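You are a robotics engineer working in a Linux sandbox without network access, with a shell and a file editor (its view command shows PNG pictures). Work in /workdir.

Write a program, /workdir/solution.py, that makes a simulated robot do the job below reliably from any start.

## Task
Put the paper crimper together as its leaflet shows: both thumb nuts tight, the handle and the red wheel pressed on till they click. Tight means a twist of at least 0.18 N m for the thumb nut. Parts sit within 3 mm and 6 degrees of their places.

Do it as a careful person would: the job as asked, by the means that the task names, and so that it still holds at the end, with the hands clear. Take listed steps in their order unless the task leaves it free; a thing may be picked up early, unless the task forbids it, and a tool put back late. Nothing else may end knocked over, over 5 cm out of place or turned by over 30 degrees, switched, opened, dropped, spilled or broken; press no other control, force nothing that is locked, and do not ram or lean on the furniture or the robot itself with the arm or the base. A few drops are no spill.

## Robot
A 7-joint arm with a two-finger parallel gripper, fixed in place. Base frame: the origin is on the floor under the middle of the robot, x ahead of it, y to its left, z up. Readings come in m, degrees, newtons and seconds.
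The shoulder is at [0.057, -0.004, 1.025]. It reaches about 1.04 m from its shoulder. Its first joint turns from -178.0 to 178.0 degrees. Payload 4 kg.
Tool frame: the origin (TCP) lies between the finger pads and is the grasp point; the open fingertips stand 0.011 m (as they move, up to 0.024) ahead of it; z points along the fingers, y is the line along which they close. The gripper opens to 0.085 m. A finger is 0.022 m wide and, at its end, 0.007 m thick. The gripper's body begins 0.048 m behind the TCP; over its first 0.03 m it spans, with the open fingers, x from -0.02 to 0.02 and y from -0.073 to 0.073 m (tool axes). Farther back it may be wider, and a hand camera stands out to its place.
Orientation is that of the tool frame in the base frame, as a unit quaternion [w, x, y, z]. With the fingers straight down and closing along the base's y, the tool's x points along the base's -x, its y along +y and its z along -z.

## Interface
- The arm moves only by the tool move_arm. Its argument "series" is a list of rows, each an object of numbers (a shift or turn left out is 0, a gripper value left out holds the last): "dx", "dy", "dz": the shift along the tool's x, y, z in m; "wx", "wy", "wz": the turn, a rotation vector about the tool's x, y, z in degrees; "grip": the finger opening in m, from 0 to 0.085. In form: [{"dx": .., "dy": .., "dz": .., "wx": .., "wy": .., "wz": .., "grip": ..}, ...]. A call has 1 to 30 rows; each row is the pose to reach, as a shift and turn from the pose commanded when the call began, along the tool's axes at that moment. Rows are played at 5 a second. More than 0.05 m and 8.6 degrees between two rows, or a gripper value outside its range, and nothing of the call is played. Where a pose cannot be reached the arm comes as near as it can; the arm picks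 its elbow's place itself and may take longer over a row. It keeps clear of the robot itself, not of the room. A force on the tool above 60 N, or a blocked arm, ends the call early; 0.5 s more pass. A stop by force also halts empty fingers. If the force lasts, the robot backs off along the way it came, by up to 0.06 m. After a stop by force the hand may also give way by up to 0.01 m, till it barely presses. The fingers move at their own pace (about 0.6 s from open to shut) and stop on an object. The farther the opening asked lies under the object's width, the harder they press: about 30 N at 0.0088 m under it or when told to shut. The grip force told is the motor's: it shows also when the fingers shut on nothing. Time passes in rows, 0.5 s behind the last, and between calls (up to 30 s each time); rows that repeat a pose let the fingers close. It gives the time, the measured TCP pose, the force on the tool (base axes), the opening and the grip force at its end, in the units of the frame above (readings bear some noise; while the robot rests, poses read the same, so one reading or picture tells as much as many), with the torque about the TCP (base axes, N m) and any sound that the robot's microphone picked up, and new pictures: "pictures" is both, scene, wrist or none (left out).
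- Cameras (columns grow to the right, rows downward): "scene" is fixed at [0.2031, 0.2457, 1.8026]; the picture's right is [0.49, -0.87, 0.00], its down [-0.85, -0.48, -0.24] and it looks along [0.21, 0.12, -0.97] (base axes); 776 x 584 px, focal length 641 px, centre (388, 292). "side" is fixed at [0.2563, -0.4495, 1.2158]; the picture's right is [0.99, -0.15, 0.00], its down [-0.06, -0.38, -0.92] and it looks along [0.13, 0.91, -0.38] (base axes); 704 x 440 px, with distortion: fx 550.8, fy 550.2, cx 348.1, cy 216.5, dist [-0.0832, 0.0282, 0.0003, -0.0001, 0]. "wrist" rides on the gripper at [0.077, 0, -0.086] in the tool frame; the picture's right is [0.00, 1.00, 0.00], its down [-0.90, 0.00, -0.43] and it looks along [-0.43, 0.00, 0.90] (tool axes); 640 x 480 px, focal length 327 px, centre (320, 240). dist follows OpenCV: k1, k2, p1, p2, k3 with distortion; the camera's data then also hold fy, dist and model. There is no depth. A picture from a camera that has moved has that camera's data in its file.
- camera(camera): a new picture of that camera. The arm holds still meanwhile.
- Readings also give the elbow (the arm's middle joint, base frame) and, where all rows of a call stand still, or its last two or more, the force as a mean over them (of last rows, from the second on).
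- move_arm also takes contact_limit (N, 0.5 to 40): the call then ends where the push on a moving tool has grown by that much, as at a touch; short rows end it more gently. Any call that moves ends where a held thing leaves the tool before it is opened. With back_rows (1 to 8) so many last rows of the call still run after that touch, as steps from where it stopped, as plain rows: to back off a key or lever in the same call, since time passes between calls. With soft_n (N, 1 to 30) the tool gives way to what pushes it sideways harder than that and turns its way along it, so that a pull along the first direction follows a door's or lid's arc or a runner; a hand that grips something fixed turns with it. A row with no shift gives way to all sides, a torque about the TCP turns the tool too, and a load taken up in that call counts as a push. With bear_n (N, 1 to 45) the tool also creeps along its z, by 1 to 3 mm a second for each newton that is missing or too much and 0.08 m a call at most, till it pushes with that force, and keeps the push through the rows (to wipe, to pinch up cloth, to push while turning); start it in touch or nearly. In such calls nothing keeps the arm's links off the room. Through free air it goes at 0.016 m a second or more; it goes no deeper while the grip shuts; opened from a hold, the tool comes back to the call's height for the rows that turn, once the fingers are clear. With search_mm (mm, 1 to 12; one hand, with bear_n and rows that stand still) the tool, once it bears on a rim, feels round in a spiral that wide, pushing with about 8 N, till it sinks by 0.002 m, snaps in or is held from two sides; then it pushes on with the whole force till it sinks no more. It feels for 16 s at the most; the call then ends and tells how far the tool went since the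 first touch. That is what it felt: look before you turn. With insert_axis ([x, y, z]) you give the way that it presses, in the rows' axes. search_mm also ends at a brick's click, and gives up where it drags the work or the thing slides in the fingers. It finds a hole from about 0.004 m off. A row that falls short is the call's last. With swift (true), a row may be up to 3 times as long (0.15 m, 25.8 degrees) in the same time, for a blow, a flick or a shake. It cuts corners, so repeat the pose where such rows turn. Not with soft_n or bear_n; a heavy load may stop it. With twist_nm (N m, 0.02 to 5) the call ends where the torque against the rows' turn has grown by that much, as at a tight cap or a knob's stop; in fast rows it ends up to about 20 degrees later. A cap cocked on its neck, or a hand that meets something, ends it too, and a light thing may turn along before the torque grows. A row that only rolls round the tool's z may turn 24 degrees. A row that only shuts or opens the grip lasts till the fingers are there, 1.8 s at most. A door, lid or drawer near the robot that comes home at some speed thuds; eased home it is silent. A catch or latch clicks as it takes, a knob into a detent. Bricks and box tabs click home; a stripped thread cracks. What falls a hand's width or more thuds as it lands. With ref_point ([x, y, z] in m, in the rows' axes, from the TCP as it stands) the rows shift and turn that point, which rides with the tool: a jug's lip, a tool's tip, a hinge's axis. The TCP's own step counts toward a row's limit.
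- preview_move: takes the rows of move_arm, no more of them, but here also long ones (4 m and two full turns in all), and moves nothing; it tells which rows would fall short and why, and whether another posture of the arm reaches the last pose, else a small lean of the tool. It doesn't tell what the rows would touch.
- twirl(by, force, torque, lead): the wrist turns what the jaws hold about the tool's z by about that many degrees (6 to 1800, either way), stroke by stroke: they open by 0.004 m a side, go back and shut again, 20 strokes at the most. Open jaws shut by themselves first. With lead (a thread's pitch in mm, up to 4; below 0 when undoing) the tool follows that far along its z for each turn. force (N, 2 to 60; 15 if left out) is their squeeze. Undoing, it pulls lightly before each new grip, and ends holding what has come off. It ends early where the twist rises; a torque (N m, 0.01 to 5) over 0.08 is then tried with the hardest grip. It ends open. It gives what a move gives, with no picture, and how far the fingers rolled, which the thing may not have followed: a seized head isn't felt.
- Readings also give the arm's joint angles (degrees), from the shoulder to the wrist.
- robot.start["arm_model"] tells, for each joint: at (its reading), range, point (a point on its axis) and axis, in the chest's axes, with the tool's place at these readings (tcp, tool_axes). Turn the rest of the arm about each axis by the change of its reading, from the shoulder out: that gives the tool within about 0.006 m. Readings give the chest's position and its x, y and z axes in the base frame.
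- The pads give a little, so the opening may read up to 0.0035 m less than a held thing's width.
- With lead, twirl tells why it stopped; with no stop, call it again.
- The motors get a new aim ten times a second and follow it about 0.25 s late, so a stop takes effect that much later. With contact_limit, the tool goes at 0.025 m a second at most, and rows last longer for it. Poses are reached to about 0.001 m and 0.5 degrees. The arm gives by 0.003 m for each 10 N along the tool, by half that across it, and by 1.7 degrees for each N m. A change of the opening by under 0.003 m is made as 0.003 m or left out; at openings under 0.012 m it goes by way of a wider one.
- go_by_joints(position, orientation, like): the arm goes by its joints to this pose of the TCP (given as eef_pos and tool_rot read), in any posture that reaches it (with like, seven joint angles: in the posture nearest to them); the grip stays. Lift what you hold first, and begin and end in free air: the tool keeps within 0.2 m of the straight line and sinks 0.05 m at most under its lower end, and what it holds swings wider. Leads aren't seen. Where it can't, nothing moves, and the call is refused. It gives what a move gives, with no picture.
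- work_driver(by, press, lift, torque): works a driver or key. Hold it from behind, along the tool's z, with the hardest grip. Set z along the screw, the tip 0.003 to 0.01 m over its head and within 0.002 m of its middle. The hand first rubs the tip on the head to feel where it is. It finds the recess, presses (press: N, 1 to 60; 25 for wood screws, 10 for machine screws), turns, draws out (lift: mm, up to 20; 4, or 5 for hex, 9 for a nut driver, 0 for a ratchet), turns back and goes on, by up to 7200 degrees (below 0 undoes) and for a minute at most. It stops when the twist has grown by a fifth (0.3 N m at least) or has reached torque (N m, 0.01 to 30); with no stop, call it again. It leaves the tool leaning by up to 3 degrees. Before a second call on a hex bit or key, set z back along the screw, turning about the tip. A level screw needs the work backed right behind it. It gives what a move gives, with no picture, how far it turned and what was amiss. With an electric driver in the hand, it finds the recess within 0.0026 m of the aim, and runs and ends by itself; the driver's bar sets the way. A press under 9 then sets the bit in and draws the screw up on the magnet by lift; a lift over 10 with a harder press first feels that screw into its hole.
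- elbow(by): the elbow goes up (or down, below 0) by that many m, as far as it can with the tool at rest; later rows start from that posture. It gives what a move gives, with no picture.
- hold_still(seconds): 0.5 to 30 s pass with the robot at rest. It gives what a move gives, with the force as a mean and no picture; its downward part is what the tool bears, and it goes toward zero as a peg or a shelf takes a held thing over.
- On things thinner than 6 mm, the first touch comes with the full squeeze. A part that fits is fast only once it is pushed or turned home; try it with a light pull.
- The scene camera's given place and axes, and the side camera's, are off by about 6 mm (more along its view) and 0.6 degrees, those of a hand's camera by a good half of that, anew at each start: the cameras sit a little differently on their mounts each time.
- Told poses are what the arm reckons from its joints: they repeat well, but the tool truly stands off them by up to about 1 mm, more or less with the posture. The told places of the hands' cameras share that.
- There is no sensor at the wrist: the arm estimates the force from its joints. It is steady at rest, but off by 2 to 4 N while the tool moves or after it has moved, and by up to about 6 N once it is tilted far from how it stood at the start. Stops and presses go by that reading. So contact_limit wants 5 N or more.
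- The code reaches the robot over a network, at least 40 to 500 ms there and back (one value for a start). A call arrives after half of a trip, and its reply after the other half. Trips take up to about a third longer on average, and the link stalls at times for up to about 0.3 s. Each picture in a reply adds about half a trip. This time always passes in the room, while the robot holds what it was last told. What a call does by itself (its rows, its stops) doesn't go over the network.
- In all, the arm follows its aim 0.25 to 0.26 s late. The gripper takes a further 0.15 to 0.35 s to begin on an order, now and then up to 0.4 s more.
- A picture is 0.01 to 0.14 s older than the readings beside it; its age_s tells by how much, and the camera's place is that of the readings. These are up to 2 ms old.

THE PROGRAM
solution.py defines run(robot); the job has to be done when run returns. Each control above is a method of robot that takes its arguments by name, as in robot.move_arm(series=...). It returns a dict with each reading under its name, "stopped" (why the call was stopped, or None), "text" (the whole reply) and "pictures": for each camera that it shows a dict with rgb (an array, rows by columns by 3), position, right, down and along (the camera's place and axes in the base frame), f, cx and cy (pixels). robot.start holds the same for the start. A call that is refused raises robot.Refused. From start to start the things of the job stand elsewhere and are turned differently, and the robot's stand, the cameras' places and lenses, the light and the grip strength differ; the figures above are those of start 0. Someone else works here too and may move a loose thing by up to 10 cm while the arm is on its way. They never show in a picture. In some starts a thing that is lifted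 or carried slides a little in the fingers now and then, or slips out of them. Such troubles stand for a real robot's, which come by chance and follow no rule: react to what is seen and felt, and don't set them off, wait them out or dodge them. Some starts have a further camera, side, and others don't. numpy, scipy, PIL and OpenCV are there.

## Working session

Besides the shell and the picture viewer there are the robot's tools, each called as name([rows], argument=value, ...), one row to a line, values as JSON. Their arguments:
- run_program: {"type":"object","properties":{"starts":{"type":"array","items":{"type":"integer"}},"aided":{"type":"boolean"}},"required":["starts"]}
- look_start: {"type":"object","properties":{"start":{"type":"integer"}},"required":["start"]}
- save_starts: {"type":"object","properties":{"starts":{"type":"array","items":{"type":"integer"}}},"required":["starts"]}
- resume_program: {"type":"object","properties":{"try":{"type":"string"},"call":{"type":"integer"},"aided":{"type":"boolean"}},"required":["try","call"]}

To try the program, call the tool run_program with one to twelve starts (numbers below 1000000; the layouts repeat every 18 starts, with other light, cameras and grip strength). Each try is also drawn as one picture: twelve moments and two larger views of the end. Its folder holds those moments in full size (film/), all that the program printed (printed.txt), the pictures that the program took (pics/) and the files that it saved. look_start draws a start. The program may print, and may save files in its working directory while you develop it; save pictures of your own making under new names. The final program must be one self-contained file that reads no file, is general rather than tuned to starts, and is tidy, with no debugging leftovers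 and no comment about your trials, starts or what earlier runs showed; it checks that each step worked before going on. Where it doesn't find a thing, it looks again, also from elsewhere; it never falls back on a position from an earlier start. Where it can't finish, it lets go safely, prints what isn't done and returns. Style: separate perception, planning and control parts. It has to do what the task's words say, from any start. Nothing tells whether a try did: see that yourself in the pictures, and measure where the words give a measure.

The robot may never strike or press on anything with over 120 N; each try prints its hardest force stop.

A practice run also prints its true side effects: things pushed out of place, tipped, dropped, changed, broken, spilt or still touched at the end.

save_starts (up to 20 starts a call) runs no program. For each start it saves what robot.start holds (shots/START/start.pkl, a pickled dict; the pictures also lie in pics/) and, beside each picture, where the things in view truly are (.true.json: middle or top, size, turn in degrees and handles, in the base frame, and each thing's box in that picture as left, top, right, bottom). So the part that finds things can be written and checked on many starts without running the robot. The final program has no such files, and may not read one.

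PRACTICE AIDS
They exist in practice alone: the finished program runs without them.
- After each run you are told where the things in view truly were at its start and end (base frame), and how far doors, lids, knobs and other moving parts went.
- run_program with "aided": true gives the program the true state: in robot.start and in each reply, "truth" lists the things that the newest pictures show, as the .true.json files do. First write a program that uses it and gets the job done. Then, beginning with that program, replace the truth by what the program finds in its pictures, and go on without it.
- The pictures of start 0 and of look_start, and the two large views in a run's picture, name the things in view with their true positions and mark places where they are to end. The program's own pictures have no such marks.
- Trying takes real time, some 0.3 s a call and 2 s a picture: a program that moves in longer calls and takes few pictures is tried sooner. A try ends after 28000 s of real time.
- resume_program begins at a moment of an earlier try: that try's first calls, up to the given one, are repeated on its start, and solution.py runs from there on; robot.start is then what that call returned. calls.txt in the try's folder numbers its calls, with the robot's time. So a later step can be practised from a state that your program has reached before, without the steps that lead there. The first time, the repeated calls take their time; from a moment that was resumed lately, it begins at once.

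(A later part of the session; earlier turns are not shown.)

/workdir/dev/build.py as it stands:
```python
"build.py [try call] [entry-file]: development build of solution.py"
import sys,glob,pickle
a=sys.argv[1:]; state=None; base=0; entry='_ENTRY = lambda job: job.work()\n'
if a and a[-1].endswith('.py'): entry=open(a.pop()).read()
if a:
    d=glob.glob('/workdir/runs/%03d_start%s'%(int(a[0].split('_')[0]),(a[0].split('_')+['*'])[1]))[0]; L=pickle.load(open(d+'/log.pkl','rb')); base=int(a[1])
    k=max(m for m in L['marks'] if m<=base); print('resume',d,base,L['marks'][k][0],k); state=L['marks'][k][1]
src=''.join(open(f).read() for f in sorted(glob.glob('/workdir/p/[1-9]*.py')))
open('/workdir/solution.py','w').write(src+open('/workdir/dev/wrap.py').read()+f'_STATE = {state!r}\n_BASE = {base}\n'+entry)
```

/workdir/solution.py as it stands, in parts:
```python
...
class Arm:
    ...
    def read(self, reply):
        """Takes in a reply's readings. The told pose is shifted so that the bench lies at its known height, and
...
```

```bash
cd /workdir && cat p/5_control.py p/6_job.py
```

```text
# ======================================================================================================================
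# Control
# ======================================================================================================================

ROWS_A_SECOND = 5


class Setback(Exception):
    """A step went wrong in a way that another attempt may mend."""


def paced(waypoints, stride):
    """Poses along the waypoints, one for each row, that start and end gently."""
    legs = [max(shift / stride, twist / 8) for shift, twist in map(Pose.distance, waypoints[1:], waypoints)]
    marks = np.r_[0, np.cumsum(legs)]
    count = int(np.ceil(marks[-1])) + 2
    speeds = np.minimum(3, np.minimum(np.arange(1, count + 1), np.arange(count, 0, -1)))
    poses = []
    for mark in np.cumsum(speeds) / speeds.sum() * marks[-1]:
        leg = min(np.searchsorted(marks, mark, side="right"), len(legs)) - 1
        share = (mark - marks[leg]) / max(legs[leg], 1e-9)
        poses.append(waypoints[leg].nudged(share * waypoints[leg + 1].offset_from(waypoints[leg])))
    return poses


class Arm:
    """The arm, its fingers, its camera and the part that it holds."""

    def __init__(self, robot):
        self.robot, self.mount, self.load, self.clicks = robot, CAMERA_MOUNT, None, 0
        self.shift, self.bias = np.zeros(3), np.zeros(3)
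        self.read(robot.start)

    def read(self, reply):
        """Takes in a reply's readings. The told pose is shifted so that the bench lies at its known height, and
        refined by the camera's finer data."""
        w, x, y, z = reply["tool_rot"]
        self.reply, self.gap, self.force = reply, reply["opening"], np.array(reply["contact_force"])
        self.tool = Pose(reply["eef_pos"] + self.bias + self.shift, Rotation.from_quat([x, y, z, w]).as_matrix())
        self.view, self.roll = None, reply["joint angles"][6]
        self.clicks += any(sound in reply["text"] for sound in ("snap", "click"))
        if "wrist" in (reply.get("pictures") or {}):
            self.take(reply["pictures"]["wrist"])
        return reply

    def take(self, picture):
        self.view = View(picture, self.mount, self.gap, self.shift)
        self.tool, self.bias = self.view.tool, self.view.tool.p - self.shift - self.reply["eef_pos"]

    def look(self):
        """The wrist camera's view from where the arm stands."""
        if self.view is None:
            self.take(self.robot.camera(camera="wrist")["pictures"]["wrist"])
        return self.view

    def holding(self):
        return self.load is not None and self.gap > self.load.width - 5 * MM

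    def play(self, poses, gap=None, look=False, **options):
        """Plays poses as rows, in as many calls as it takes; tells what stopped the arm, if anything did."""
        origin = self.tool
        for first in range(0, len(poses), 30):
            rows = []
            for pose in poses[first:first + 30]:
                step = (origin.inv() @ pose).offset_from(Pose())
                rows.append(dict(zip(("dx", "dy", "dz", "wx", "wy", "wz"), np.r_[step[:3], np.degrees(step[3:])].tolist())))
            if gap is not None:
                rows[0]["grip"] = float(np.clip(gap, 0, FULL_OPENING))
            if look and first + 30 >= len(poses):
                options["pictures"] = "wrist"
            reply = self.read(self.robot.move_arm(series=rows, **options))
            if self.load and not self.holding():
                raise Setback(f"the {self.load.kind.name} left the fingers")
            if reply["stopped"] or "out of reach" in reply["text"]:
                return reply["stopped"] or "out of reach"
            origin = poses[first + len(rows) - 1]
        return None

    def follow(self, waypoints, gap=None, look=False, stride=0.044):
        """Moves through free air."""
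        poses = paced([self.tool] + waypoints, stride)
        stop = self.play(poses + poses[-1:] * look, gap, look)
        if stop and self.tool.distance(waypoints[-1])[0] > 0.006:
            raise Setback(f"the arm stopped short ({stop})")

    def feel(self, legs, limit, look=False):
        """Moves straight to each leg's pose at its speed; tells whether the push on the tool grew by the limit."""
        poses = [self.tool]
        for goal, speed in legs:
            start, (shift, twist) = poses[-1], goal.distance(poses[-1])
            count = int(np.ceil(max(shift * ROWS_A_SECOND / speed, twist / 4, 1)))
            poses += [start.nudged(goal.offset_from(start) * (k + 1) / count) for k in range(count)]
        return self.play(poses[1:], look=look, contact_limit=limit) is not None

    def grip(self, gap, look=False):
        self.play([self.tool] * 2, gap, look)

    def let_go(self, back, look=False):
        """Opens the fingers a little and draws the hand back."""
        gap, self.load = (self.load.width + 8 * MM if self.load else None), None
        self.play([self.tool] * 2 + paced([self.tool, within_reach(self.tool.shifted(back))], 0.025), gap, look)

    def shove(self, by):
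        self.play([self.tool.shifted(by * share) for share in (1 / 3, 2 / 3, 1)])

    def press(self, way, depth, force):
        """Pushes along a way, harder step by step, till a click, the depth or the force is reached; then eases off."""
        start, idle, clicks, aimed = self.tool.p, self.force, self.clicks, 0
        while self.clicks == clicks and (idle - self.force) @ way < force and (self.tool.p - start) @ way < depth and aimed < 0.04:
            self.shove(3 * MM * way)
            aimed += 3 * MM
            log("press", aimed, (self.tool.p - start) * 1e3, self.force - idle, self.gap)
        self.shove(((self.tool.p - start) @ way - aimed) * way)

    def grope(self, way):
        """Feels round in a spiral for the hole or pin that the held part has missed, and pushes it in."""
        self.play([self.tool] * 3, bear_n=10, search_mm=4, insert_axis=(way @ self.tool.R).tolist())
        log("grope", self.reply.get("the tool went since the first touch"), self.force)

    def twirl(self, degrees, torque):
        """Screws the nut between the fingers on, or off; tells whether the torque was reached."""
        lead = np.sign(degrees) * THREAD_PITCH_MM
        stop = self.read(self.robot.twirl(by=degrees, lead=float(lead), torque=torque))["stopped"]
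        log("twirl", self.tool.p * 1e3, self.gap, self.reply.get("fingers rolled"), self.force)
        if stop and "nothing" in stop:
            raise Setback("the nut isn't between the fingers")
        return bool(stop) and "torque asked" in stop

# ======================================================================================================================
# The job
# ======================================================================================================================

ATTEMPTS = 7
NUT_TORQUE = 0.3
PRESS_FORCE = 36
TRAY_SPOTS = [(0.28, -0.04, 0), (-0.27, -0.04, 0)]
OTHER_SPOTS = [(0, -0.08, 0), (0.17, 0.03, 0), (-0.17, 0.03, 0), (0.25, -0.15, 0), (0.42, 0, 0), (-0.35, -0.1, 0)]


class Job:
    def __init__(self, robot):
        self.robot, self.arm, self.scene = robot, Arm(robot), Scene()

    # ---- getting about

    def travel(self, goal, gap=None, look=True):
        arm = self.arm
        waypoints = route(arm.tool, arm.roll, goal, Obstacles(self.scene), max(gap or 0, arm.gap), arm.load)
        arm.follow(waypoints[1:], gap, look, stride=0.03 if arm.load else 0.044)
        log("travel", np.array(self.arm.reply["joint angles"]), joint_angles(goal), np.array(self.arm.tool.distance(goal)) * (1e3, 1))

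    def look_at(self, target, distance, heading=None):
        """The view of a target from an easy pose, at least so far off; the present view where there is none."""
        for more in (0, 0.04, 0.08):
            pose = viewpoint(target, distance + more, self.arm.roll, Obstacles(self.scene), heading)
            if pose is not None:
                self.travel(pose, FULL_OPENING)
                break
        return self.arm.look()

    def look_round(self, target, distance, angles):
        """Views of a target from several sides, beginning with the side that the wrist is turned to."""
        inward = np.degrees(np.arctan2(*(SHOULDER - target)[1::-1]))
        return [self.look_at(target, distance, inward + angle) for angle in np.copysign(1, self.arm.roll) * np.array(angles)]

    # ---- finding things

    def sight_frame(self):
        """The frame's rough place, from the fixed camera or the wrist's, with the arm swung aside if need be."""
        middle = np.array([0.3, 0.1, BENCH])
        for azimuth in (None, -45, 0, 45, 90):
            if azimuth is not None:
                self.travel(Pose(turn(Z, azimuth) @ (0.42, 0, 1.08), turn(Z, azimuth) @ FINGERS_DOWN), FULL_OPENING)
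            overhead = View(self.robot.camera(camera="scene")["pictures"]["scene"])
            frame = find_frame(overhead, middle, 0.7) or find_frame(self.arm.look(), middle, 0.7)
            if frame:
                return frame
        raise Setback("the frame wasn't found")

    def locate_frame(self):
        """Measures the frame's pose, and with it the camera's place on the hand and the arm's error in height."""
        arm, scene = self.arm, self.scene
        scene.place_frame(self.sight_frame().pose)
        views = self.look_round(scene.frame.centre, 0.27, (-90, 0, 90))
        frame = next(filter(None, (find_frame(view, scene.frame.pose.p, 0.1) for view in views)), scene.frame)
        pose, mount = calibrate(frame.pose, views, arm.mount)
        quality = np.mean([rate(FRAME, pose, view, scene.mounted()) for view in views])
        log("frame", pose.p * 1e3, pose.yaw, "mount", mount.offset_from(CAMERA_MOUNT) * 1e3, quality)
        if quality < 0.4:
            scene.frame = None
            raise Setback("the frame's pose stays unsure")
        arm.mount, arm.shift = mount, arm.shift + (BENCH - pose.p[2]) * Z
        arm.read(arm.reply)
        scene.place_frame(pose)

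    def survey(self):
        """Finds the trays and the loose parts anew."""
        fresh = copy.copy(self.scene)
        fresh.trays, fresh.loose = [], []
        for spot in sorted(fresh.frame.pose @ TRAY_SPOTS, key=lambda spot: np.linalg.norm(spot - self.arm.tool.p)):
            fresh.survey(self.look_at(spot, 0.36), spot)
        self.scene = fresh
        for t in self.scene.trays + self.scene.loose:
            log("  seen", t.kind.name, t.centre * 1e3, round(t.pose.yaw), t.pose.R[2], round(t.quality, 2))

    def hunt(self, seat, hints):
        """Searches for a seat's part wherever and however it may lie, beginning at the hinted places."""
        scene, kind, inspected = self.scene, seat.kind, []
        for spot in hints + list(scene.frame.pose @ (OTHER_SPOTS + TRAY_SPOTS)):
            spot = np.r_[spot[:2], BENCH + 0.02]
            for place, yaw in scene.strays(kind, self.look_round(spot, 0.3, (-60, 60)), spot)[:3]:
                log("stray", place * 1e3, yaw)
                if all(np.linalg.norm(place - other) > 0.015 for other in inspected):
                    inspected.append(place)
                    views = self.look_round(place, 0.15 + kind.shape.radius, (-60, 60))
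                    thing = find_askew(kind, views, place, yaw, scene.things())
                    log("askew", thing.centre * 1e3, thing.pose.yaw, thing.pose.R[2], thing.quality)
                    if thing.quality > 0.5 and scene.fits_in(thing) and not any(overlap(thing, t) for t in scene.loose):
                        return scene.note(thing)

    def take_stock(self, seat):
        """Looks at everything anew after a setback; a part that isn't where it lay before is searched for."""
        kind, hints, before = seat.kind, [self.arm.tool.p], self.scene.loose
        self.free_hand()
        if self.scene.frame is None or self.scene.track_frame(self.look_at(self.scene.frame.centre, 0.27)) < 0.45:
            self.locate_frame()
        self.survey()
        for thing in [thing for thing in self.scene.loose if thing.kind is kind and before]:
            if not any(old.kind is kind and kind.misfit(thing.pose, old.pose) < 8 * MM for old in before):
                self.scene.loose.remove(thing)
                hints.insert(0 if thing.quality > 0.7 else len(hints), thing.centre)
        if self.scene.missing(kind) > 0:
            self.hunt(seat, hints)

    # ---- picking up

    def choose(self, seat):
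        """The loose part that is easiest to bring to a seat, and the grasp for it. One that lies askew goes first."""
        things = [thing for thing in self.scene.loose if thing.kind is seat.kind]
        for regrips in (False, True):
            plans = [(plan_move(self.scene, thing, seat, regrips or bool(thing.views)), thing) for thing in things]
            costs = [grasp.cost + 3 * np.linalg.norm(thing.centre - self.arm.tool.p) - 20 * bool(thing.views)
                     + 5 * ramp(-thing.quality, -0.7, -0.45) if grasp else np.inf for grasp, thing in plans]
            if min(costs, default=np.inf) < (np.inf if regrips else 2.4 * REGRIP_COST):
                return plans[np.argmin(costs)]
        self.scene.loose = [thing for thing in self.scene.loose if thing not in things]
        raise Setback("it can't be gripped" if things else "it wasn't found")

    def fetch(self, seat):
        """Takes up a part for a seat, once two looks agree on how it lies."""
        for _ in range(4):
            grasp, thing = self.choose(seat)
            log("grasp", grasp.cost, grasp.direct, "lean", lean(grasp.source @ grasp.hand), lean(grasp.target @ grasp.hand), grasp.grip.width)
            self.travel(hover_pose(grasp, thing.kind), grasp.gap)
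            thing = self.scene.confirm(thing, self.arm.look())
            if thing is None:
                raise Setback("it isn't where it was")
            pose = thing.kind.nearest_twin(thing.pose, grasp.source)
            shift, twist = pose.distance(grasp.source)
            log("hover", thing.kind.name, thing.centre * 1e3, thing.quality, shift, twist)
            if shift < 6 * MM and twist < 8:
                grasp.source = pose
                return self.pick(thing, grasp)
        raise Setback("its pose stays unsure")

    def reach_for(self, thing, grasp):
        """Lowers the open fingers round a part, and measures it once more from there."""
        arm, kind, above, others = self.arm, thing.kind, self.arm.look(), self.scene.things(but=thing)
        goal = grasp.source @ grasp.hand
        arm.follow([within_reach(goal.shifted(grasp.back))], stride=0.02)
        arm.feel([(goal, 0.025)], 10, look=True)
        if arm.tool.distance(goal)[0] > 4 * MM:
            raise Setback("the fingers met something")
        pose = fit(kind.shape, grasp.source, [arm.look()], LYING, others, (8, 5, 3, 2))
        log("down", (arm.tool.p - goal.p) * 1e3, (pose.p - grasp.source.p) * 1e3, rate(kind, pose, arm.look(), others))
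        if rate(kind, pose, arm.look(), others) < 0.35:
            raise Setback("it isn't between the fingers")
        if kind.misfit(pose, grasp.source) < 3 * MM:
            tilt = 2 if thing.views else 0.15
            pose = fit(kind.shape, pose, [above, arm.look()], stiffness((5, 5, 1.5), (tilt, tilt, 5)), others, (3, 2, 2))
        log("both", (pose.p - grasp.source.p) * 1e3)
        thing.pose = grasp.source = kind.nearest_twin(pose, grasp.source)
        goal = grasp.source @ grasp.hand
        if np.greater(arm.tool.distance(goal), (1.3 * MM, 2)).any():
            arm.feel([(goal, 0.015)], 10)

    def pick(self, thing, grasp):
        arm = self.arm
        self.scene.loose.remove(thing)
        self.reach_for(thing, grasp)
        arm.grip(grasp.grip.width - 12 * MM, look=True)
        log("closed", arm.gap, arm.reply["grasp_force"], arm.force)
        if abs(arm.gap - grasp.grip.width) > 4 * MM:
            arm.grip(grasp.gap)
            raise Setback("the grip missed it")
        arm.load = Load(thing, grasp, arm.gap, arm.look(), self.scene.things())
        if arm.feel([(within_reach(arm.tool.shifted(grasp.back)), 0.025)], 20):
            arm.let_go(grasp.back)
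            raise Setback("it is caught on something")

    def set_down(self, goal):
        """Lays the held part down, with the tool at a pose or as near above it as the part lets it come."""
        load = self.arm.load
        self.travel(goal.shifted(0.03 * Z), look=False)
        self.arm.feel([(goal.shifted(-1.5 * MM * Z), 0.015)], 8)
        self.scene.note(Thing(load.kind, self.arm.tool @ load.pose))
        self.arm.let_go(0.05 * Z)

    # ---- putting in

    def way(self, seat):
        return self.scene.frame.pose.R @ seat.way

    def tool_for(self, seat, back):
        """The tool's pose that holds the load so far back from its seat."""
        load, frame = self.arm.load, self.scene.frame.pose
        target = seat.kind.nearest_twin(frame @ seat.pose, load.grasp.target)
        return target.shifted(-back * self.way(seat)) @ load.pose.inv()

    def remaining(self, seat):
        return float((self.tool_for(seat, 0).p - self.arm.tool.p) @ self.way(seat))

    def align(self, seat):
        """Brings the load just before its seat, by the camera's sight of both."""
        arm = self.arm
        for _ in range(4):
            if not arm.load.track(arm.look(), self.scene.things()):
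                raise Setback("it has slid too far in the fingers")
            quality = self.scene.track_frame(arm.look(), [Thing(seat.kind, arm.tool @ arm.load.pose)])
            goal = self.tool_for(seat, seat.travel + 5 * MM)
            log("align", self.scene.frame.pose.p * 1e3, self.scene.frame.pose.yaw, quality, (goal.p - arm.tool.p) * 1e3, goal.distance(arm.tool)[1], arm.force)
            if np.less(goal.distance(arm.tool), (1.3 * MM, 1)).all():
                break
            arm.follow([goal], look=True, stride=0.008)

    def enter(self, seat):
        """Slides the load in as far as it goes freely; tells whether it got there, and straight."""
        arm, free, mouth = self.arm, seat.short + seat.snug, seat.travel - 4 * MM
        legs = [(seat.travel + 5 * MM, 0.003), (mouth, 0.01), (min(free + 5 * MM, mouth), 0.024), (free - MM, 0.012)]
        arm.feel([(self.tool_for(seat, back), speed) for back, speed in legs], 9, look=seat.kind.long)
        log("enter", (self.remaining(seat) - free) * 1e3, arm.force)
        if self.remaining(seat) > free + 3 * MM:
            arm.grope(self.way(seat))
        if seat.kind.long:
            arm.load.track(arm.look(), self.scene.things())
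        misfit = seat.kind.misfit(arm.tool @ arm.load.pose, self.tool_for(seat, free) @ arm.load.pose)
        log("entered", misfit * 1e3, (arm.tool.p - self.tool_for(seat, free).p) * 1e3)
        return misfit < 4.5 * MM

    def back_out(self, seat):
        """Draws the load out of its seat with a light pull; tells whether it came."""
        out = self.arm.tool.shifted((self.remaining(seat) - seat.travel - 0.012) * self.way(seat))
        return not self.arm.feel([(out, 0.015)], 10, look=True)

    def press_on(self, seat, clicks):
        """Presses the load home; tells whether it clicked or else holds against a light pull."""
        if self.arm.clicks == clicks:
            self.arm.press(self.way(seat), seat.snug + 4 * MM, PRESS_FORCE)
        return self.arm.clicks > clicks or not self.back_out(seat)

    def screw_down(self, seat):
        """Screws the nut on till it is tight; where it gets tight too high up, it is eased back and run on again."""
        self.arm.load = None
        for _ in range(9):
            if self.arm.twirl(1800, NUT_TORQUE):
                nut = self.scene.at_seat(seat, self.arm.look())
                height = nut.pose.p[2] - (self.scene.frame.pose @ seat.pose).p[2]
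                log("tight", height * 1e3, nut.quality)
                if height < 3 * MM or nut.quality < 0.5:
                    return
                self.arm.twirl(-360, 2 * NUT_TORQUE)
        raise Setback("it doesn't get tight")

    def insert(self, seat):
        arm = self.arm
        self.travel(self.tool_for(seat, seat.travel + 0.02))
        for _ in range(3):
            self.align(seat)
            clicks = arm.clicks
            if not self.enter(seat):
                self.back_out(seat)
            elif seat.kind is NUT:
                return self.screw_down(seat)
            elif not seat.snug or self.press_on(seat, clicks):
                return None
        raise Setback("it doesn't go in")

    def sits_right(self, seat, view):
        self.scene.track_frame(view, [Thing(seat.kind, self.scene.frame.pose @ seat.pose)])
        thing = self.scene.at_seat(seat, view)
        misfit = seat.kind.misfit(thing.pose, self.scene.frame.pose @ seat.pose)
        log("seated", thing.quality, misfit * 1e3, (thing.pose.p - (self.scene.frame.pose @ seat.pose).p) * 1e3)
        return thing.quality > 0.4 and misfit < 3 * MM

    # ---- the whole

    def mount(self, seat):
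        """Brings a part to its seat, with new grips on the way where it needs them, and sees that it sits right."""
        arm, place = self.arm, self.scene.frame.pose @ seat.pose
        if not seat.snug and any(t.kind is seat.kind and t.kind.misfit(t.pose, place) < 3 * MM for t in self.scene.loose):
            self.scene.loose = [t for t in self.scene.loose if not overlap(t, Thing(seat.kind, place))]
            return
        for _ in range(4):
            self.fetch(seat)
            checkpoint(self, seat.name + " held")
            if arm.load.grasp.direct:
                break
            self.set_down(arm.load.grasp.target @ arm.load.pose.inv())
        else:
            raise Setback("it can't be turned the right way")
        self.insert(seat)
        arm.let_go(-(min(seat.travel, 0.02) + 0.025) * self.way(seat), look=True)
        if not (self.sits_right(seat, arm.look()) or seat.snug
                or any(self.sits_right(seat, view) for view in self.look_round(place.p, 0.22, (-60, 60)))):
            raise Setback("it doesn't sit right")

    def free_hand(self):
        """Puts back what the hand still holds, and lifts the hand."""
        arm = self.arm
        if arm.holding():
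            self.set_down(arm.load.grasp.source @ arm.load.grasp.hand)
        else:
            arm.load = None
            arm.let_go(0.05 * Z)

    def work(self):
        if self.scene.frame is None:
            self.locate_frame()
            self.survey()
        for seat in SEATS[len(self.scene.seated):]:
            for attempt in range(ATTEMPTS):
                try:
                    if attempt:
                        self.take_stock(seat)
                    checkpoint(self, seat.name)
                    self.mount(seat)
                    self.scene.seated.append(seat)
                    break
                except Setback as setback:
                    print(f"{seat.name}: {setback}")
                    log("SETBACK", self.arm.tool.p * 1e3)
            else:
                return
        self.look_at(self.scene.frame.centre, 0.3)


def run(robot):
    Job(robot).work()
```

```bash
cd /workdir && cat v/lib.py v/t4.py v/t5.py v/slide.py
```

```text
import glob,pickle,json,time,os,sys
exec(''.join(open(f).read() for f in sorted(glob.glob('/workdir/p/[1-9]*.py'))))
log=lambda *a:None
np.set_printoptions(precision=2,suppress=True,linewidth=200)
def overlay(view,things,sc=1.5,others=(),crop=None,rot=False):
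    im=cv2.resize(np.clip(view.image,0,255).astype(np.uint8)[:,:,::-1],None,fx=sc,fy=sc,interpolation=cv2.INTER_CUBIC); U=[]
    for t in things:
        o=Outline(t.kind.shape,t.pose,view,[x for x in others if x is not t])
        if not len(o): continue
        d,w=o.match(view,2); U.append(o.pixels)
        for u,a,b in zip(o.pixels,d,w): cv2.circle(im,tuple(np.round(((u+.5)*sc-.5)*8).astype(int)),7,(0,255,0) if abs(a)<1 and b>.2 else (255,0,255),-1,cv2.LINE_AA,3)
        if not crop: cv2.putText(im,'%s %.2f'%(t.kind.name[:4],t.quality),tuple((o.pixels.max(0)*sc).astype(int)),0,.5,(0,255,255),1)
    if crop:
        c=(U[0].min(0)+U[0].max(0))/2*sc if U else np.array(im.shape[1::-1])/2; W,H=crop
        x=int(np.clip(c[0]-W/2,0,im.shape[1]-W));y=int(np.clip(c[1]-H/2,0,im.shape[0]-H)); im=im[y:y+H,x:x+W]
    return im[::-1,::-1].copy() if rot else im
def sheet(ims,out='/workdir/v/a.png',W=1960):
    h=max(i.shape[0] for i in ims); w=max(i.shape[1] for i in ims)
    ims=[cv2.copyMakeBorder(i,0,h-i.shape[0],0,w-i.shape[1],0) for i in ims]
    c=max(1,min(len(ims),W//w))
    while len(ims)%c: ims.append(np.zeros_like(ims[0]))
    cv2.imwrite(out,np.vstack([np.hstack(ims[i:i+c]) for i in range(0,len(ims),c)]))
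def truth(d):
    seen={}
    for c in ['scene','side','wrist']:
        for t in json.load(open(f'/workdir/shots/{d}/pics/000_{c}.true.json'))['things']: seen[(t['name'],tuple(t['centre']))]=t
    return list(seen.values())
_PICS={}
def _unpack(o):
    if isinstance(o,dict): return {k:_PICS.get(v) if k=='rgb' else _unpack(v) for k,v in o.items()}
    return o
def rundir(n): return glob.glob('/workdir/runs/%03d_start%s'%(int(str(n).split('_')[0]),(str(n).split('_')+['*'])[1]))[0]
def load(n):
    for f in glob.glob(rundir(n)+'/pics/*.png'):
        im=cv2.imread(f)[:,:,::-1].copy(); _PICS[int(im[::7,::7].astype(int).sum())]=im
    L=pickle.load(open(rundir(n)+'/log.pkl','rb')); L['start']=_unpack(L['start'])
    L['calls']={i+1+L['base']:(a,b,_unpack(c)) for i,(a,b,c) in enumerate(L['calls'])}; L['calls'][L['base']]=('start',{},L['start']); return L
def gap_at(L,i):
    while 'opening' not in L['calls'][i][2]: i-=1
    return L['calls'][i][2]['opening']
def view_at(L,i,mount=CAMERA_MOUNT): return View(L['calls'][i][2]['pictures']['wrist'],mount,gap_at(L,i))
class Replay:
    replay=True
    class Refused(Exception): pass
    def __init__(s,L): s.L=L; s.start=L['start']; s.i=L['base']
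    def __getattr__(s,name):
        def call(**kw):
            s.i+=1; n,k,o=s.L['calls'][s.i]
            assert n==name,(s.i,n,name)
            if isinstance(o,str): raise s.Refused(o)
            return o
        return call
def replay(n,upto=10**9,src=None,quiet=True):
    "runs the try's own program on its recorded replies; returns its namespace and the fits made"
    L=load(n); G={'__name__':'sol'}; exec(src or open(rundir(n)+'/solution.py').read(),G); fits=[]; f0=G['fit']; R=Replay(L)
    def fit_(shape,start,views,*a,**k):
        if R.i>upto: raise SystemExit
        p=f0(shape,start,views,*a,**k)
        fr=sys._getframe(1); fits.append((R.i,fr.f_code.co_name,[q for q in [G['FRAME']]+G['TRAYS']+G['PARTS'] if q.shape is shape][0].name,p.p,p.R)); return p
    G['fit']=fit_
    if quiet: G['log']=lambda *a:None
    try: G['run'](R)
    except SystemExit: pass
    return G,fits
KINDS={k.name:k for k in [FRAME]+TRAYS+PARTS}
def mount_of(n):
    for l in open(rundir(n)+'/printed.txt'):
        if ' mount [' in l: return CAMERA_MOUNT.nudged(np.array(l.split('mount [')[1].split(']')[0].split(),float)*1e-3)
def picview(f,mount,gap):
    j=json.load(open(f[:-3]+'json')); j['rgb']=cv2.imread(f)[:,:,::-1].copy(); return View(j,mount,gap)
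def state_at(L,i):
    G={}; src=open('/workdir/dev/wrap.py').read(); exec(src[:src.index('_marks = {}')].replace('def log','def _log'),globals())
    k=max(m for m in L['marks'] if m<=i) if i>=min(L['marks']) else min(L['marks']); return _dec(L['marks'][k][1])
def view_in(L,i):
    d,a=state_at(L,i); return View(L['calls'][i][2]['pictures']['wrist'],a['mount'],gap_at(L,i),a['shift'])
def truth_in(L,i,name): return [t for t in L['calls'][i][2].get('truth',[]) if t['name']==name]
exec(open('/workdir/v/lib.py').read())
NAMES={k.name:k for k in PARTS+TRAYS}
def scene_of(d):
    sc=Scene(); T=truth(d)
    FR={0:[.41,.495,0],1:[.375,.46,0],2:[.445,.46,0],4:[.41,.495,0],5:[.49,.11,0],6:[.269,.495,0],7:[.375,.53,0],8:[.304,.53,0],9:[.481,.495,0],10:[.375,.46,0],11:[.481,.495,0],12:[.516,.46,0],13:[.375,.46,0],14:[.375,.53,0],16:[.304,.46,0],17:[.41,.354,0],3:[.49,0,0],15:[.41,.46,0]}
    f=[t['centre'] for t in T if t['name']=='crimper frame']
    f=f[0] if f else FR[d%18]
    sc.place_frame(Pose(f[:2]+[BENCH],turn(Z,-90 if d%18 in(3,5) else -45)))
    for t in T:
        k=NAMES.get(t['name'])
        if k is None: continue
        rest=LEVEL
        if k is HANDLE and t['foot_top_z'][1]-t['foot_top_z'][0]<.02: rest=ON_SIDE
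        if k is BLOCK and t['foot_top_z'][1]-t['foot_top_z'][0]>.023: rest=ON_SIDE
        yaw=t['yaw']+(90 if k in(FLUTED,RUBBER) else 0)
        th=Thing(k,k.resting(rest,yaw,np.array(t['centre']),t['foot_top_z'][0]))
        (sc.trays if k in TRAYS else sc.loose).append(th)
    return sc
def desc(tool): return 'lean%2.0f q%s'%(lean(tool),joint_angles(tool)[3:].round().astype(int))
def show(name,g,t0):
    bite=(g.hand.p-g.grip.centre)@g.hand.R[:,2]+fingertip(g.grip.width)
    print('%-26s %s cost %.1f w%2.0f bite %.0f gap %.0f pick %s place %s %.1fs'%(name,'  ' if g.direct else '>>',g.cost,g.grip.width*1e3,bite*1e3,g.gap*1e3,desc(g.source@g.hand),desc(g.target@g.hand),time.time()-t0))
if __name__=='__main__':
  only=os.environ.get('ONLY','').split(',')
  for d in map(int,sys.argv[1:]):
    sc=scene_of(d); print('--',d)
    for seat in SEATS:
        c=[t for t in sc.loose if t.kind is seat.kind]
        if c:
            th=c[0]
            for n in range(4):
                if not any(o in seat.name for o in only): break
                t0=time.time(); g=plan_move(sc,th,seat,True)
                if g is None: print('%-26s NONE'%seat.name, th.centre, '%.1fs'%(time.time()-t0)); break
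                if n or not g.direct or g.cost>float(os.environ.get('MIN',0)): show(seat.name,g,t0)
                if g.direct: break
                th.pose=g.target
            sc.loose.remove(th)
        sc.seated.append(seat)
"t5.py run: replays the first survey with the present code and compares with the truth"
exec(open('/workdir/v/lib.py').read())
for n in sys.argv[1:]:
    L=load(n); m=min(L['marks']); sc=Scene(); old=state_at(L,m)[0]['scene']; sc.place_frame(old.frame.pose); t0=time.time()
    idx=[i for i in range(1,m+1) if 'wrist' in (L['calls'][i][2].get('pictures') or {})][3:5]; T={}
    for i in idx:
        v=view_in(L,i); c=v.camera.p+v.camera.R[:,2]*(BENCH-v.camera.p[2])/v.camera.R[2,2]
        spot=min(sc.frame.pose@TRAY_SPOTS,key=lambda s:np.linalg.norm(s-c)); sc.survey(v,spot)
        for t in L['calls'][i][2].get('truth',[]): T[tuple(t['centre'])]=t
    print('--',n,idx,'%.1fs'%(time.time()-t0),'missing',[k.name for k in PARTS if sc.missing(k)])
    for t in sc.trays+sc.loose:
        c=[u for u in T.values() if u['name']==t.kind.name]
        e=min([np.array(u['centre'])-t.centre for u in c],key=np.linalg.norm)*1e3 if c else None
        if e is None or np.abs(e).max()>2.5 or t.quality<.72: print('  ',t.kind.name,t.centre*1e3,round(t.quality,2),e)
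"slide.py run...: true in-hand places of held parts"
exec(open('/workdir/v/lib.py').read())
def tool_of(r):
    w,x,y,z=r['tool_rot']; return Pose(r['eef_pos'],Rotation.from_quat([x,y,z,w]).as_matrix())
for n in sys.argv[1:]:
    L=pickle.load(open(rundir(n)+'/log.pkl','rb')); rows=[]; out=[]
    for i,(nm,kw,r) in enumerate(L['calls'],1+L['base']):
        if isinstance(r,str) or 'opening' not in r: continue
        held=r['grasp_force']>8 and r['opening']>.004
        if held and 'wrist' in (r.get('pictures') or {}):
            T=tool_of(r); c=[(np.linalg.norm(T.inv()@t['centre']-(0,0,.015)),t) for t in r['truth'] if t['name'] in [k.name for k in PARTS] and (not rows or t['name']==rows[0][1])]
            if c: t=min(c,key=lambda c:c[0])[1]; rows.append((i,t['name'],(T.inv()@t['centre'])*1e3,t['tilt']))
        if not held and rows:
            P=np.array([x[2] for x in rows]); d=P-P[0]
            if np.abs(d).max()>float(os.environ.get('MIN',2.2)): print(n,rows[0][1],P[0].round(),' '.join('%d:%s/%d'%(x[0],e.round().astype(int),x[3]) for x,e in zip(rows,d)))
            rows=[]
```

```bash
cd /workdir && python3 dev/build.py && python3 -c "
import ast;ast.parse(open('solution.py').read())" && pip list 2>/dev/null | grep -i -E "flake|lint" ; ls runs
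```

```text
002_start9
003_start9
004_start5
006_start0
007_start0
008_start1
008_start2
008_start3
```

run_program(starts=[1,2,4,6,7,8,10,12,13,15,16,17], aided=true)

```text
start 1: the program ran to its end; ended at 1218 s after 267 calls; force stops 0; side effects: crimp lower is still touched; picture: runs/009_start1/film.png
truly, at the start (base frame, m): fluted roller middle [0.162, 0.658, 0.762], turned -114.0 degrees; rubber roller middle [0.195, 0.72, 0.762], turned -107.0 degrees; bridge plate middle [0.106, 0.581, 0.76], turned -36.0 degrees; feed table middle [0.588, 0.331, 0.753], turned -45.0 degrees; bearing block middle [0.356, 0.326, 0.75], turned 143.0 degrees; bearing block middle [0.391, 0.277, 0.75], turned 57.0 degrees; feed table middle [0.533, 0.276, 0.753], turned -45.0 degrees; bearing block middle [0.517, 0.211, 0.754], turned 180.0 degrees; bearing block middle [0.451, 0.175, 0.754], turned -45.0 degrees; thumb nut middle [0.496, 0.164, 0.752], turned -155.0 degrees; thumb nut middle [0.524, 0.086, 0.752], turned -127.0 degrees; carrying handle middle [0.588, 0.136, 0.751], turned 21.0 degrees; turning wheel middle [0.636, 0.221, 0.757], turned 116.0 degrees; crimper frame middle [0.375, 0.46, 0.804], turned -45.0 degrees; roller tray middle [0.147, 0.637, 0.751], turned -36.0 degrees
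truly, at the end (base frame, m): fluted roller middle [0.383, 0.448, 0.86], turned -144.0 degrees; rubber roller middle [0.195, 0.718, 0.762], turned -110.0 degrees; bridge plate middle [0.106, 0.579, 0.76], turned -36.0 degrees; feed table middle [0.588, 0.331, 0.753], turned -45.0 degrees; bearing block middle [0.356, 0.326, 0.75], turned 143.0 degrees; bearing block middle [0.391, 0.277, 0.75], turned 57.0 degrees; feed table middle [0.533, 0.276, 0.753], turned -45.0 degrees; bearing block middle [0.517, 0.211, 0.754], turned 180.0 degrees; bearing block middle [0.451, 0.175, 0.754], turned -45.0 degrees; thumb nut middle [0.496, 0.164, 0.752], turned -155.0 degrees; thumb nut middle [0.524, 0.086, 0.752], turned -127.0 degrees; carrying handle middle [0.588, 0.136, 0.751], turned 21.0 degrees; turning wheel middle [0.636, 0.221, 0.757], turned 116.0 degrees; crimper frame middle [0.383, 0.448, 0.804], turned -45.0 degrees; crimper leaflet middle [0.536, 0.651, 0.873], turned -40.0 degrees; roller tray middle [0.147, 0.636, 0.751], turned -36.0 degrees
, 81.2, 64.2]
[251] grasp 1.7096 True lean 4.4497 15.0076 0.035
[252] travel [86.1 55.7 10.  55.2 -6.1 66.2 65.6] [82.24 55.87  0.   54.32  3.29 66.57 60.81] [0.51 0.45]
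[252] hover fluted roller [173.86 647.08 763.16] 0.6406 0.0017 1.4855
[254] down [-0.1  -0.35  0.29] [ 0.53 -0.3   0.11] 0.8263
[254] both [ 0.22 -0.06  0.93]
[255] closed 0.0357 36.3 [ 1.3 -1.1 -1.2]
[256] ===== fluted roller held 1189.3 [84.6, 56.6, 7.9, 58.8, -5.9, 60.6, 66.1]
[257] travel [57.3 53.2  9.2 54.3 -8.7 88.2 85.1] [53.79 52.9   0.   54.54 -2.23 87.42 80.86] [1.25 0.19]
[257] load fluted roller [-0.21 -0.01 -0.15] slide [-0.19  0.06  0.42] [-0.   -0.26  0.01] q [0.82 0.84 0.83]
[257] align [375.41 455.54 740.19] -45.512 0.3292 [ -1.55  -0.26 -14.71] 0.2286 [ 2.2  1.3 -2. ]
[258] load fluted roller [-0.21 -0.01 -0.15] SLID [-0.25  0.05  0.36] [-0.01  3.33 -0.14] q [0.82 0.64 0.8 ]
[258] align [375.72 455.49 739.85] -45.4981 0.3336 [-0.82  1.04 -0.91] 3.6018 [ 2.7 -0.9 -1.7]
[259] load fluted roller [-0.49  0.05  0.2 ] SLID [-0.06  0.05 -0.04] [0.   3.3  0.08] q [0.82 0.59 0.81]
[259] align [375.28 455.87 740.23] -45.5276 0.2293 [-1.36  1.57 -0.7 ] 3.763 [ 1.4 -1.2 -0.7]
[260] load fluted roller [-0.59  0.1   0.15] SLID [ 0.13  0.04 -0.95] [0.01 4.1  0.08] q [0.82 0.53 0.81]
[260] align [374.88 456.04 740.05] -45.5274 0.2671 [-1.37  1.35 -2.  ] 3.9899 [ 1.2 -4.1  0.4]
[262] STOP move_arm stopped in row 7: the force on the tool changed by as much as was asked; the commanded pose now lies on the ro
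[262] enter 77.7083 [ 0.6 -5.1 -2.2]
[263] STOP move_arm stopped in row 3: it sank and bears again, or is held from two sides; the commanded pose is now the measured o
[263] grope [-0.0018, -0.0021, -0.0304] [-1.5  0.  -1. ]
[264] load fluted roller [-0.5   0.14 -0.81] SLID [-2.42 -0.03 -2.23] [ 0.06 24.71  0.13] q [0.82 0.2  0.73]
[264] entered 96.1458 [ 2.48 -3.18 52.46]
[265] load fluted roller [-3.2   0.1  -3.05] slide [-0.03 -0.08 -0.04] [ 0.01 -0.07  0.01] q [0.82 0.78 0.77]
[265] align [374.97 456.44 740.06] -45.4912 0.233 [-2.52  3.76 -6.98] 31.5677 [ 0.7 -0.3 -4.7]
[266] load fluted roller [-3.2   0.1  -3.05] SLID [ 0.99 -0.1   0.9 ] [0.03 3.5  0.04] q [0.82 0.4  0.78]
[266] align [375.13 455.99 740.44] -45.5692 0.1903 [-0.69 -0.03 -1.93] 3.6469 [ 1.9 -3.4  1. ]
[267] load fluted roller [-2.25  0.01 -2.14] slide [ 0.66 -0.01 -1.77] [0.01 4.21 0.01] q [0.82 0.4  0.56]
fluted roller: it has slid too far in the fingers
[267] SETBACK [372.07 460.4  865.68]
[267] end; cpu 407.2233

start 2: the program ran to its end; ended at 889 s after 164 calls; force stops 0; side effects: none; picture: runs/009_start2/film.png
truly, at the start (base frame, m): fluted roller middle [0.251, 0.647, 0.762], turned -122.0 degrees; rubber roller middle [0.293, 0.704, 0.762], turned -113.0 degrees; bridge plate middle [0.166, 0.556, 0.76], turned 102.0 degrees; feed table middle [0.659, 0.331, 0.753], turned -45.0 degrees; bearing block middle [0.529, 0.273, 0.754], turned -18.0 degrees; bearing block middle [0.458, 0.223, 0.754], turned -55.0 degrees; feed table middle [0.604, 0.276, 0.753], turned -45.0 degrees; bearing block middle [0.6, 0.192, 0.754], turned 146.0 degrees; bearing block middle [0.586, 0.087, 0.754], turned 171.0 degrees; thumb nut middle [0.573, 0.134, 0.752],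 turned -45.0 degrees; thumb nut middle [0.644, 0.103, 0.752], turned -166.0 degrees; carrying handle middle [0.651, 0.156, 0.762], turned -45.0 degrees; turning wheel middle [0.703, 0.212, 0.757], turned -39.0 degrees; fittings tray middle [0.629, 0.219, 0.746], turned -45.0 degrees
truly, at the end (base frame, m): fluted roller middle [0.452, 0.453, 0.782], turned -135.0 degrees; rubber roller middle [0.445, 0.46, 0.818], turned -135.0 degrees; bridge plate middle [0.445, 0.459, 0.856], turned 135.0 degrees; feed table middle [0.412, 0.427, 0.803], turned -46.0 degrees; bearing block middle [0.393, 0.512, 0.8], turned -45.0 degrees; bearing block middle [0.497, 0.407, 0.836], turned -45.0 degrees; feed table middle [0.479, 0.493, 0.803], turned -45.0 degrees; bearing block middle [0.393, 0.512, 0.836], turned 135.0 degrees; bearing block middle [0.497, 0.407, 0.8], turned 134.0 degrees; thumb nut middle [0.381, 0.499, 0.863], turned -28.0 degrees; thumb nut middle [0.51, 0.42, 0.863], turned -177.0 degrees; carrying handle middle [0.445, 0.459, 0.873], turned -45.0 degrees; turning wheel middle [0.514, 0.39, 0.782], turned 45.0 degrees; crimper frame middle [0.445, 0.46, 0.804], turned -45.0 degrees; crimper leaflet middle [0.594, 0.651, 0.873], turned -47.0 degrees; roller tray middle [0.233, 0.629, 0.751], turned -45.0 degrees
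]
[140] travel [ 45.1  45.7 -10.1  62.6   7.4  71.7  -9.3] [50.05 44.93  0.   63.24  0.05 71.22 -5.07] [0.85 0.33]
[140] load carrying handle [-0.01 -0.1   0.91] slide [-0.1  -0.03  0.2 ] [-0.03 -0.11 -0.03] q [0.71 0.84 0.84]
[140] align [444.45 459.32 740.65] -44.996 0.8576 [  0.51   0.81 -14.18] 0.2679 [ 1.4 -0.2  1.1]
[141] load carrying handle [-0.01 -0.1   0.91] slide [-0.12 -0.05  0.21] [-0.1  -0.   -0.11] q [0.71 0.81 0.82]
[141] align [444.64 459.4  740.62] -45.025 0.8603 [-0.51  0.21 -0.1 ] 0.2958 [ 0.1 -0.1 -0.3]
[142] enter -0.7005 [-1.5 -1.2  0.2]
[142] entered 1.2492 [-0.76 -0.29 -0.7 ]
[143] press 0.003 [ 0.2  0.1 -0.8] [-0.5  0.   3.1] 0.0701
[144] press 0.006 [ 0.1  0.1 -0.9] [-1.1 -1.5  7.4] 0.0701
[145] press 0.009 [ 0.2  0.1 -1. ] [-3.5 -2.7 12.1] 0.0701
[146] press 0.012 [ 0.2  0.2 -1.1] [-3.4 -4.  15.8] 0.0701
[147] press 0.015 [ 0.2  0.2 -1.2] [-4.3 -5.4 20.1] 0.0701
[148]   ! heard: snap
[148] press 0.018 [ 0.2 -0.1 -2.3] [-4.4 -6.7 23.8] 0.0701
[150] seated 0.9737 0.663 [-0.44 -0.28  0.14]
[150] ===== red wheel 854.7 [45.5, 45.8, -9.9, 61.3, 7.5, 73.1, -9.3]
[150] grasp 4.9495 True lean 59.9967 30.0193 0.047
[151] travel [  54.    76.2   37.8   46.9   22.9   74.3 -108.5] [  42.05   73.24    0.     46.1    58.23   84.99 -121.15] [1.76 0.32]
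[151] hover turning wheel [702.15 212.34 757.03] 0.8915 0.0002 0.032
[153] down [-0.77 -0.68 -0.88] [-0.2  -0.4  -0.12] 0.8885
[153] both [-0.19 -0.02  0.5 ]
[155] closed 0.0473 27.8 [0.  0.  0.6]
[156] ===== red wheel held 870.7 [54.1, 78.9, 37.8, 46.2, 22.6, 73.2, -109.9]
[157] travel [ 19.5  63.1  -6.2  56.3 -23.   73.8 -59.2] [ 22.27  62.7    0.    56.88 -28.29  74.79 -56.26] [1.   0.26]
[157] load turning wheel [-0.08  0.01  0.98] slide [ 0.14 -0.09 -0.69] [-0.24 -1.13 -0.45] q [0.66 0.72 0.71]
[157] align [445.23 458.63 740.57] -45.0682 0.7212 [-10.93   9.85  -0.57] 0.2563 [ 0.6  0.7 -0.3]
[158] load turning wheel [-0.08  0.01  0.98] slide [ 0.39  0.02 -1.  ] [-0.27 -1.52 -0.51] q [0.66 0.68 0.7 ]
[158] align [445.45 458.66 740.08] -45.316 0.7055 [ 0.   -0.44 -0.73] 0.4771 [ 2.4 -0.6 -0.6]
[159] enter -1.672 [ 2.2  0.2 -1.2]
[159] entered 1.7879 [-1.25  1.11 -0.08]
[160] press 0.003 [-0.7  0.4  0.2] [ 1.4 -1.6 -0.1] 0.0473
[161]   ! heard: snap
[161] press 0.006 [-1.3  1.2  0.3] [ 3.7 -2.1  0.3] 0.0473
[163] seated 0.6863 4.3959 [-1.91  1.74  0.7 ]
[164] travel [ 49.5  43.1  -0.2  48.8   0.5  88.  -64.8] [ 49.49  43.06   0.    48.93  -0.    88.01 -64.49] [1.39 0.47]
[164] end; cpu 118.8967

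start 4: the program ran to its end; ended at 912 s after 186 calls; force stops 0; side effects: none; picture: runs/009_start4/film.png
truly, at the start (base frame, m): fluted roller middle [0.216, 0.682, 0.762], turned -141.0 degrees; rubber roller middle [0.258, 0.739, 0.762], turned -131.0 degrees; bridge plate middle [0.149, 0.576, 0.76], turned -78.0 degrees; feed table middle [0.628, 0.362, 0.753], turned -45.0 degrees; bearing block middle [0.514, 0.284, 0.754], turned 122.0 degrees; bearing block middle [0.452, 0.344, 0.75], turned -43.0 degrees; feed table middle [0.574, 0.307, 0.753], turned -45.0 degrees; bearing block middle [0.56, 0.244, 0.754], turned -4.0 degrees; bearing block middle [0.511, 0.204, 0.754], turned -137.0 degrees; thumb nut middle [0.543, 0.165, 0.752], turned -45.0 degrees; thumb nut middle [0.652, 0.154, 0.752], turned -162.0 degrees; carrying handle middle [0.604, 0.215, 0.751], turned 56.0 degrees; turning wheel middle [0.695, 0.24, 0.757], turned -45.0 degrees; fittings tray middle [0.599, 0.25, 0.746], turned -45.0 degrees; crimper frame middle [0.41, 0.495, 0.804], turned -45.0 degrees
truly, at the end (base frame, m): fluted roller middle [0.417, 0.489, 0.782], turned -135.0 degrees; rubber roller middle [0.41, 0.496, 0.818], turned -135.0 degrees; bridge plate middle [0.41, 0.495, 0.856], turned -45.0 degrees; feed table middle [0.377, 0.462, 0.803], turned -45.0 degrees; bearing block middle [0.358, 0.548, 0.836], turned 135.0 degrees; bearing block middle [0.462, 0.443, 0.836], turned -45.0 degrees; feed table middle [0.444, 0.529, 0.803], turned -45.0 degrees; bearing block middle [0.358, 0.548, 0.8], turned -45.0 degrees; bearing block middle [0.462, 0.443, 0.8], turned -45.0 degrees; thumb nut middle [0.345, 0.535, 0.863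], turned -41.0 degrees; thumb nut middle [0.475, 0.455, 0.863], turned -129.0 degrees; carrying handle middle [0.41, 0.495, 0.873], turned 135.0 degrees; turning wheel middle [0.479, 0.426, 0.782], turned -135.0 degrees; crimper frame middle [0.41, 0.495, 0.804], turned -45.0 degrees; crimper leaflet middle [0.579, 0.665, 0.873], turned -42.0 degrees; roller tray middle [0.196, 0.663, 0.751], turned -45.0 degrees
 align [410.63 495.62 740.39] -45.047 0.9289 [  0.52  -1.12 -12.69] 0.323 [ 0.  -0.4  0.9]
[163] load carrying handle [-0.9  -0.04  0.28] slide [-0.04 -0.08  0.21] [-0.07  0.67 -0.26] q [0.85 0.91 0.92]
[163] align [410.52 495.9  740.18] -45.0524 0.8303 [ 0.69 -0.18  0.32] 0.682 [0.3 0.5 2.4]
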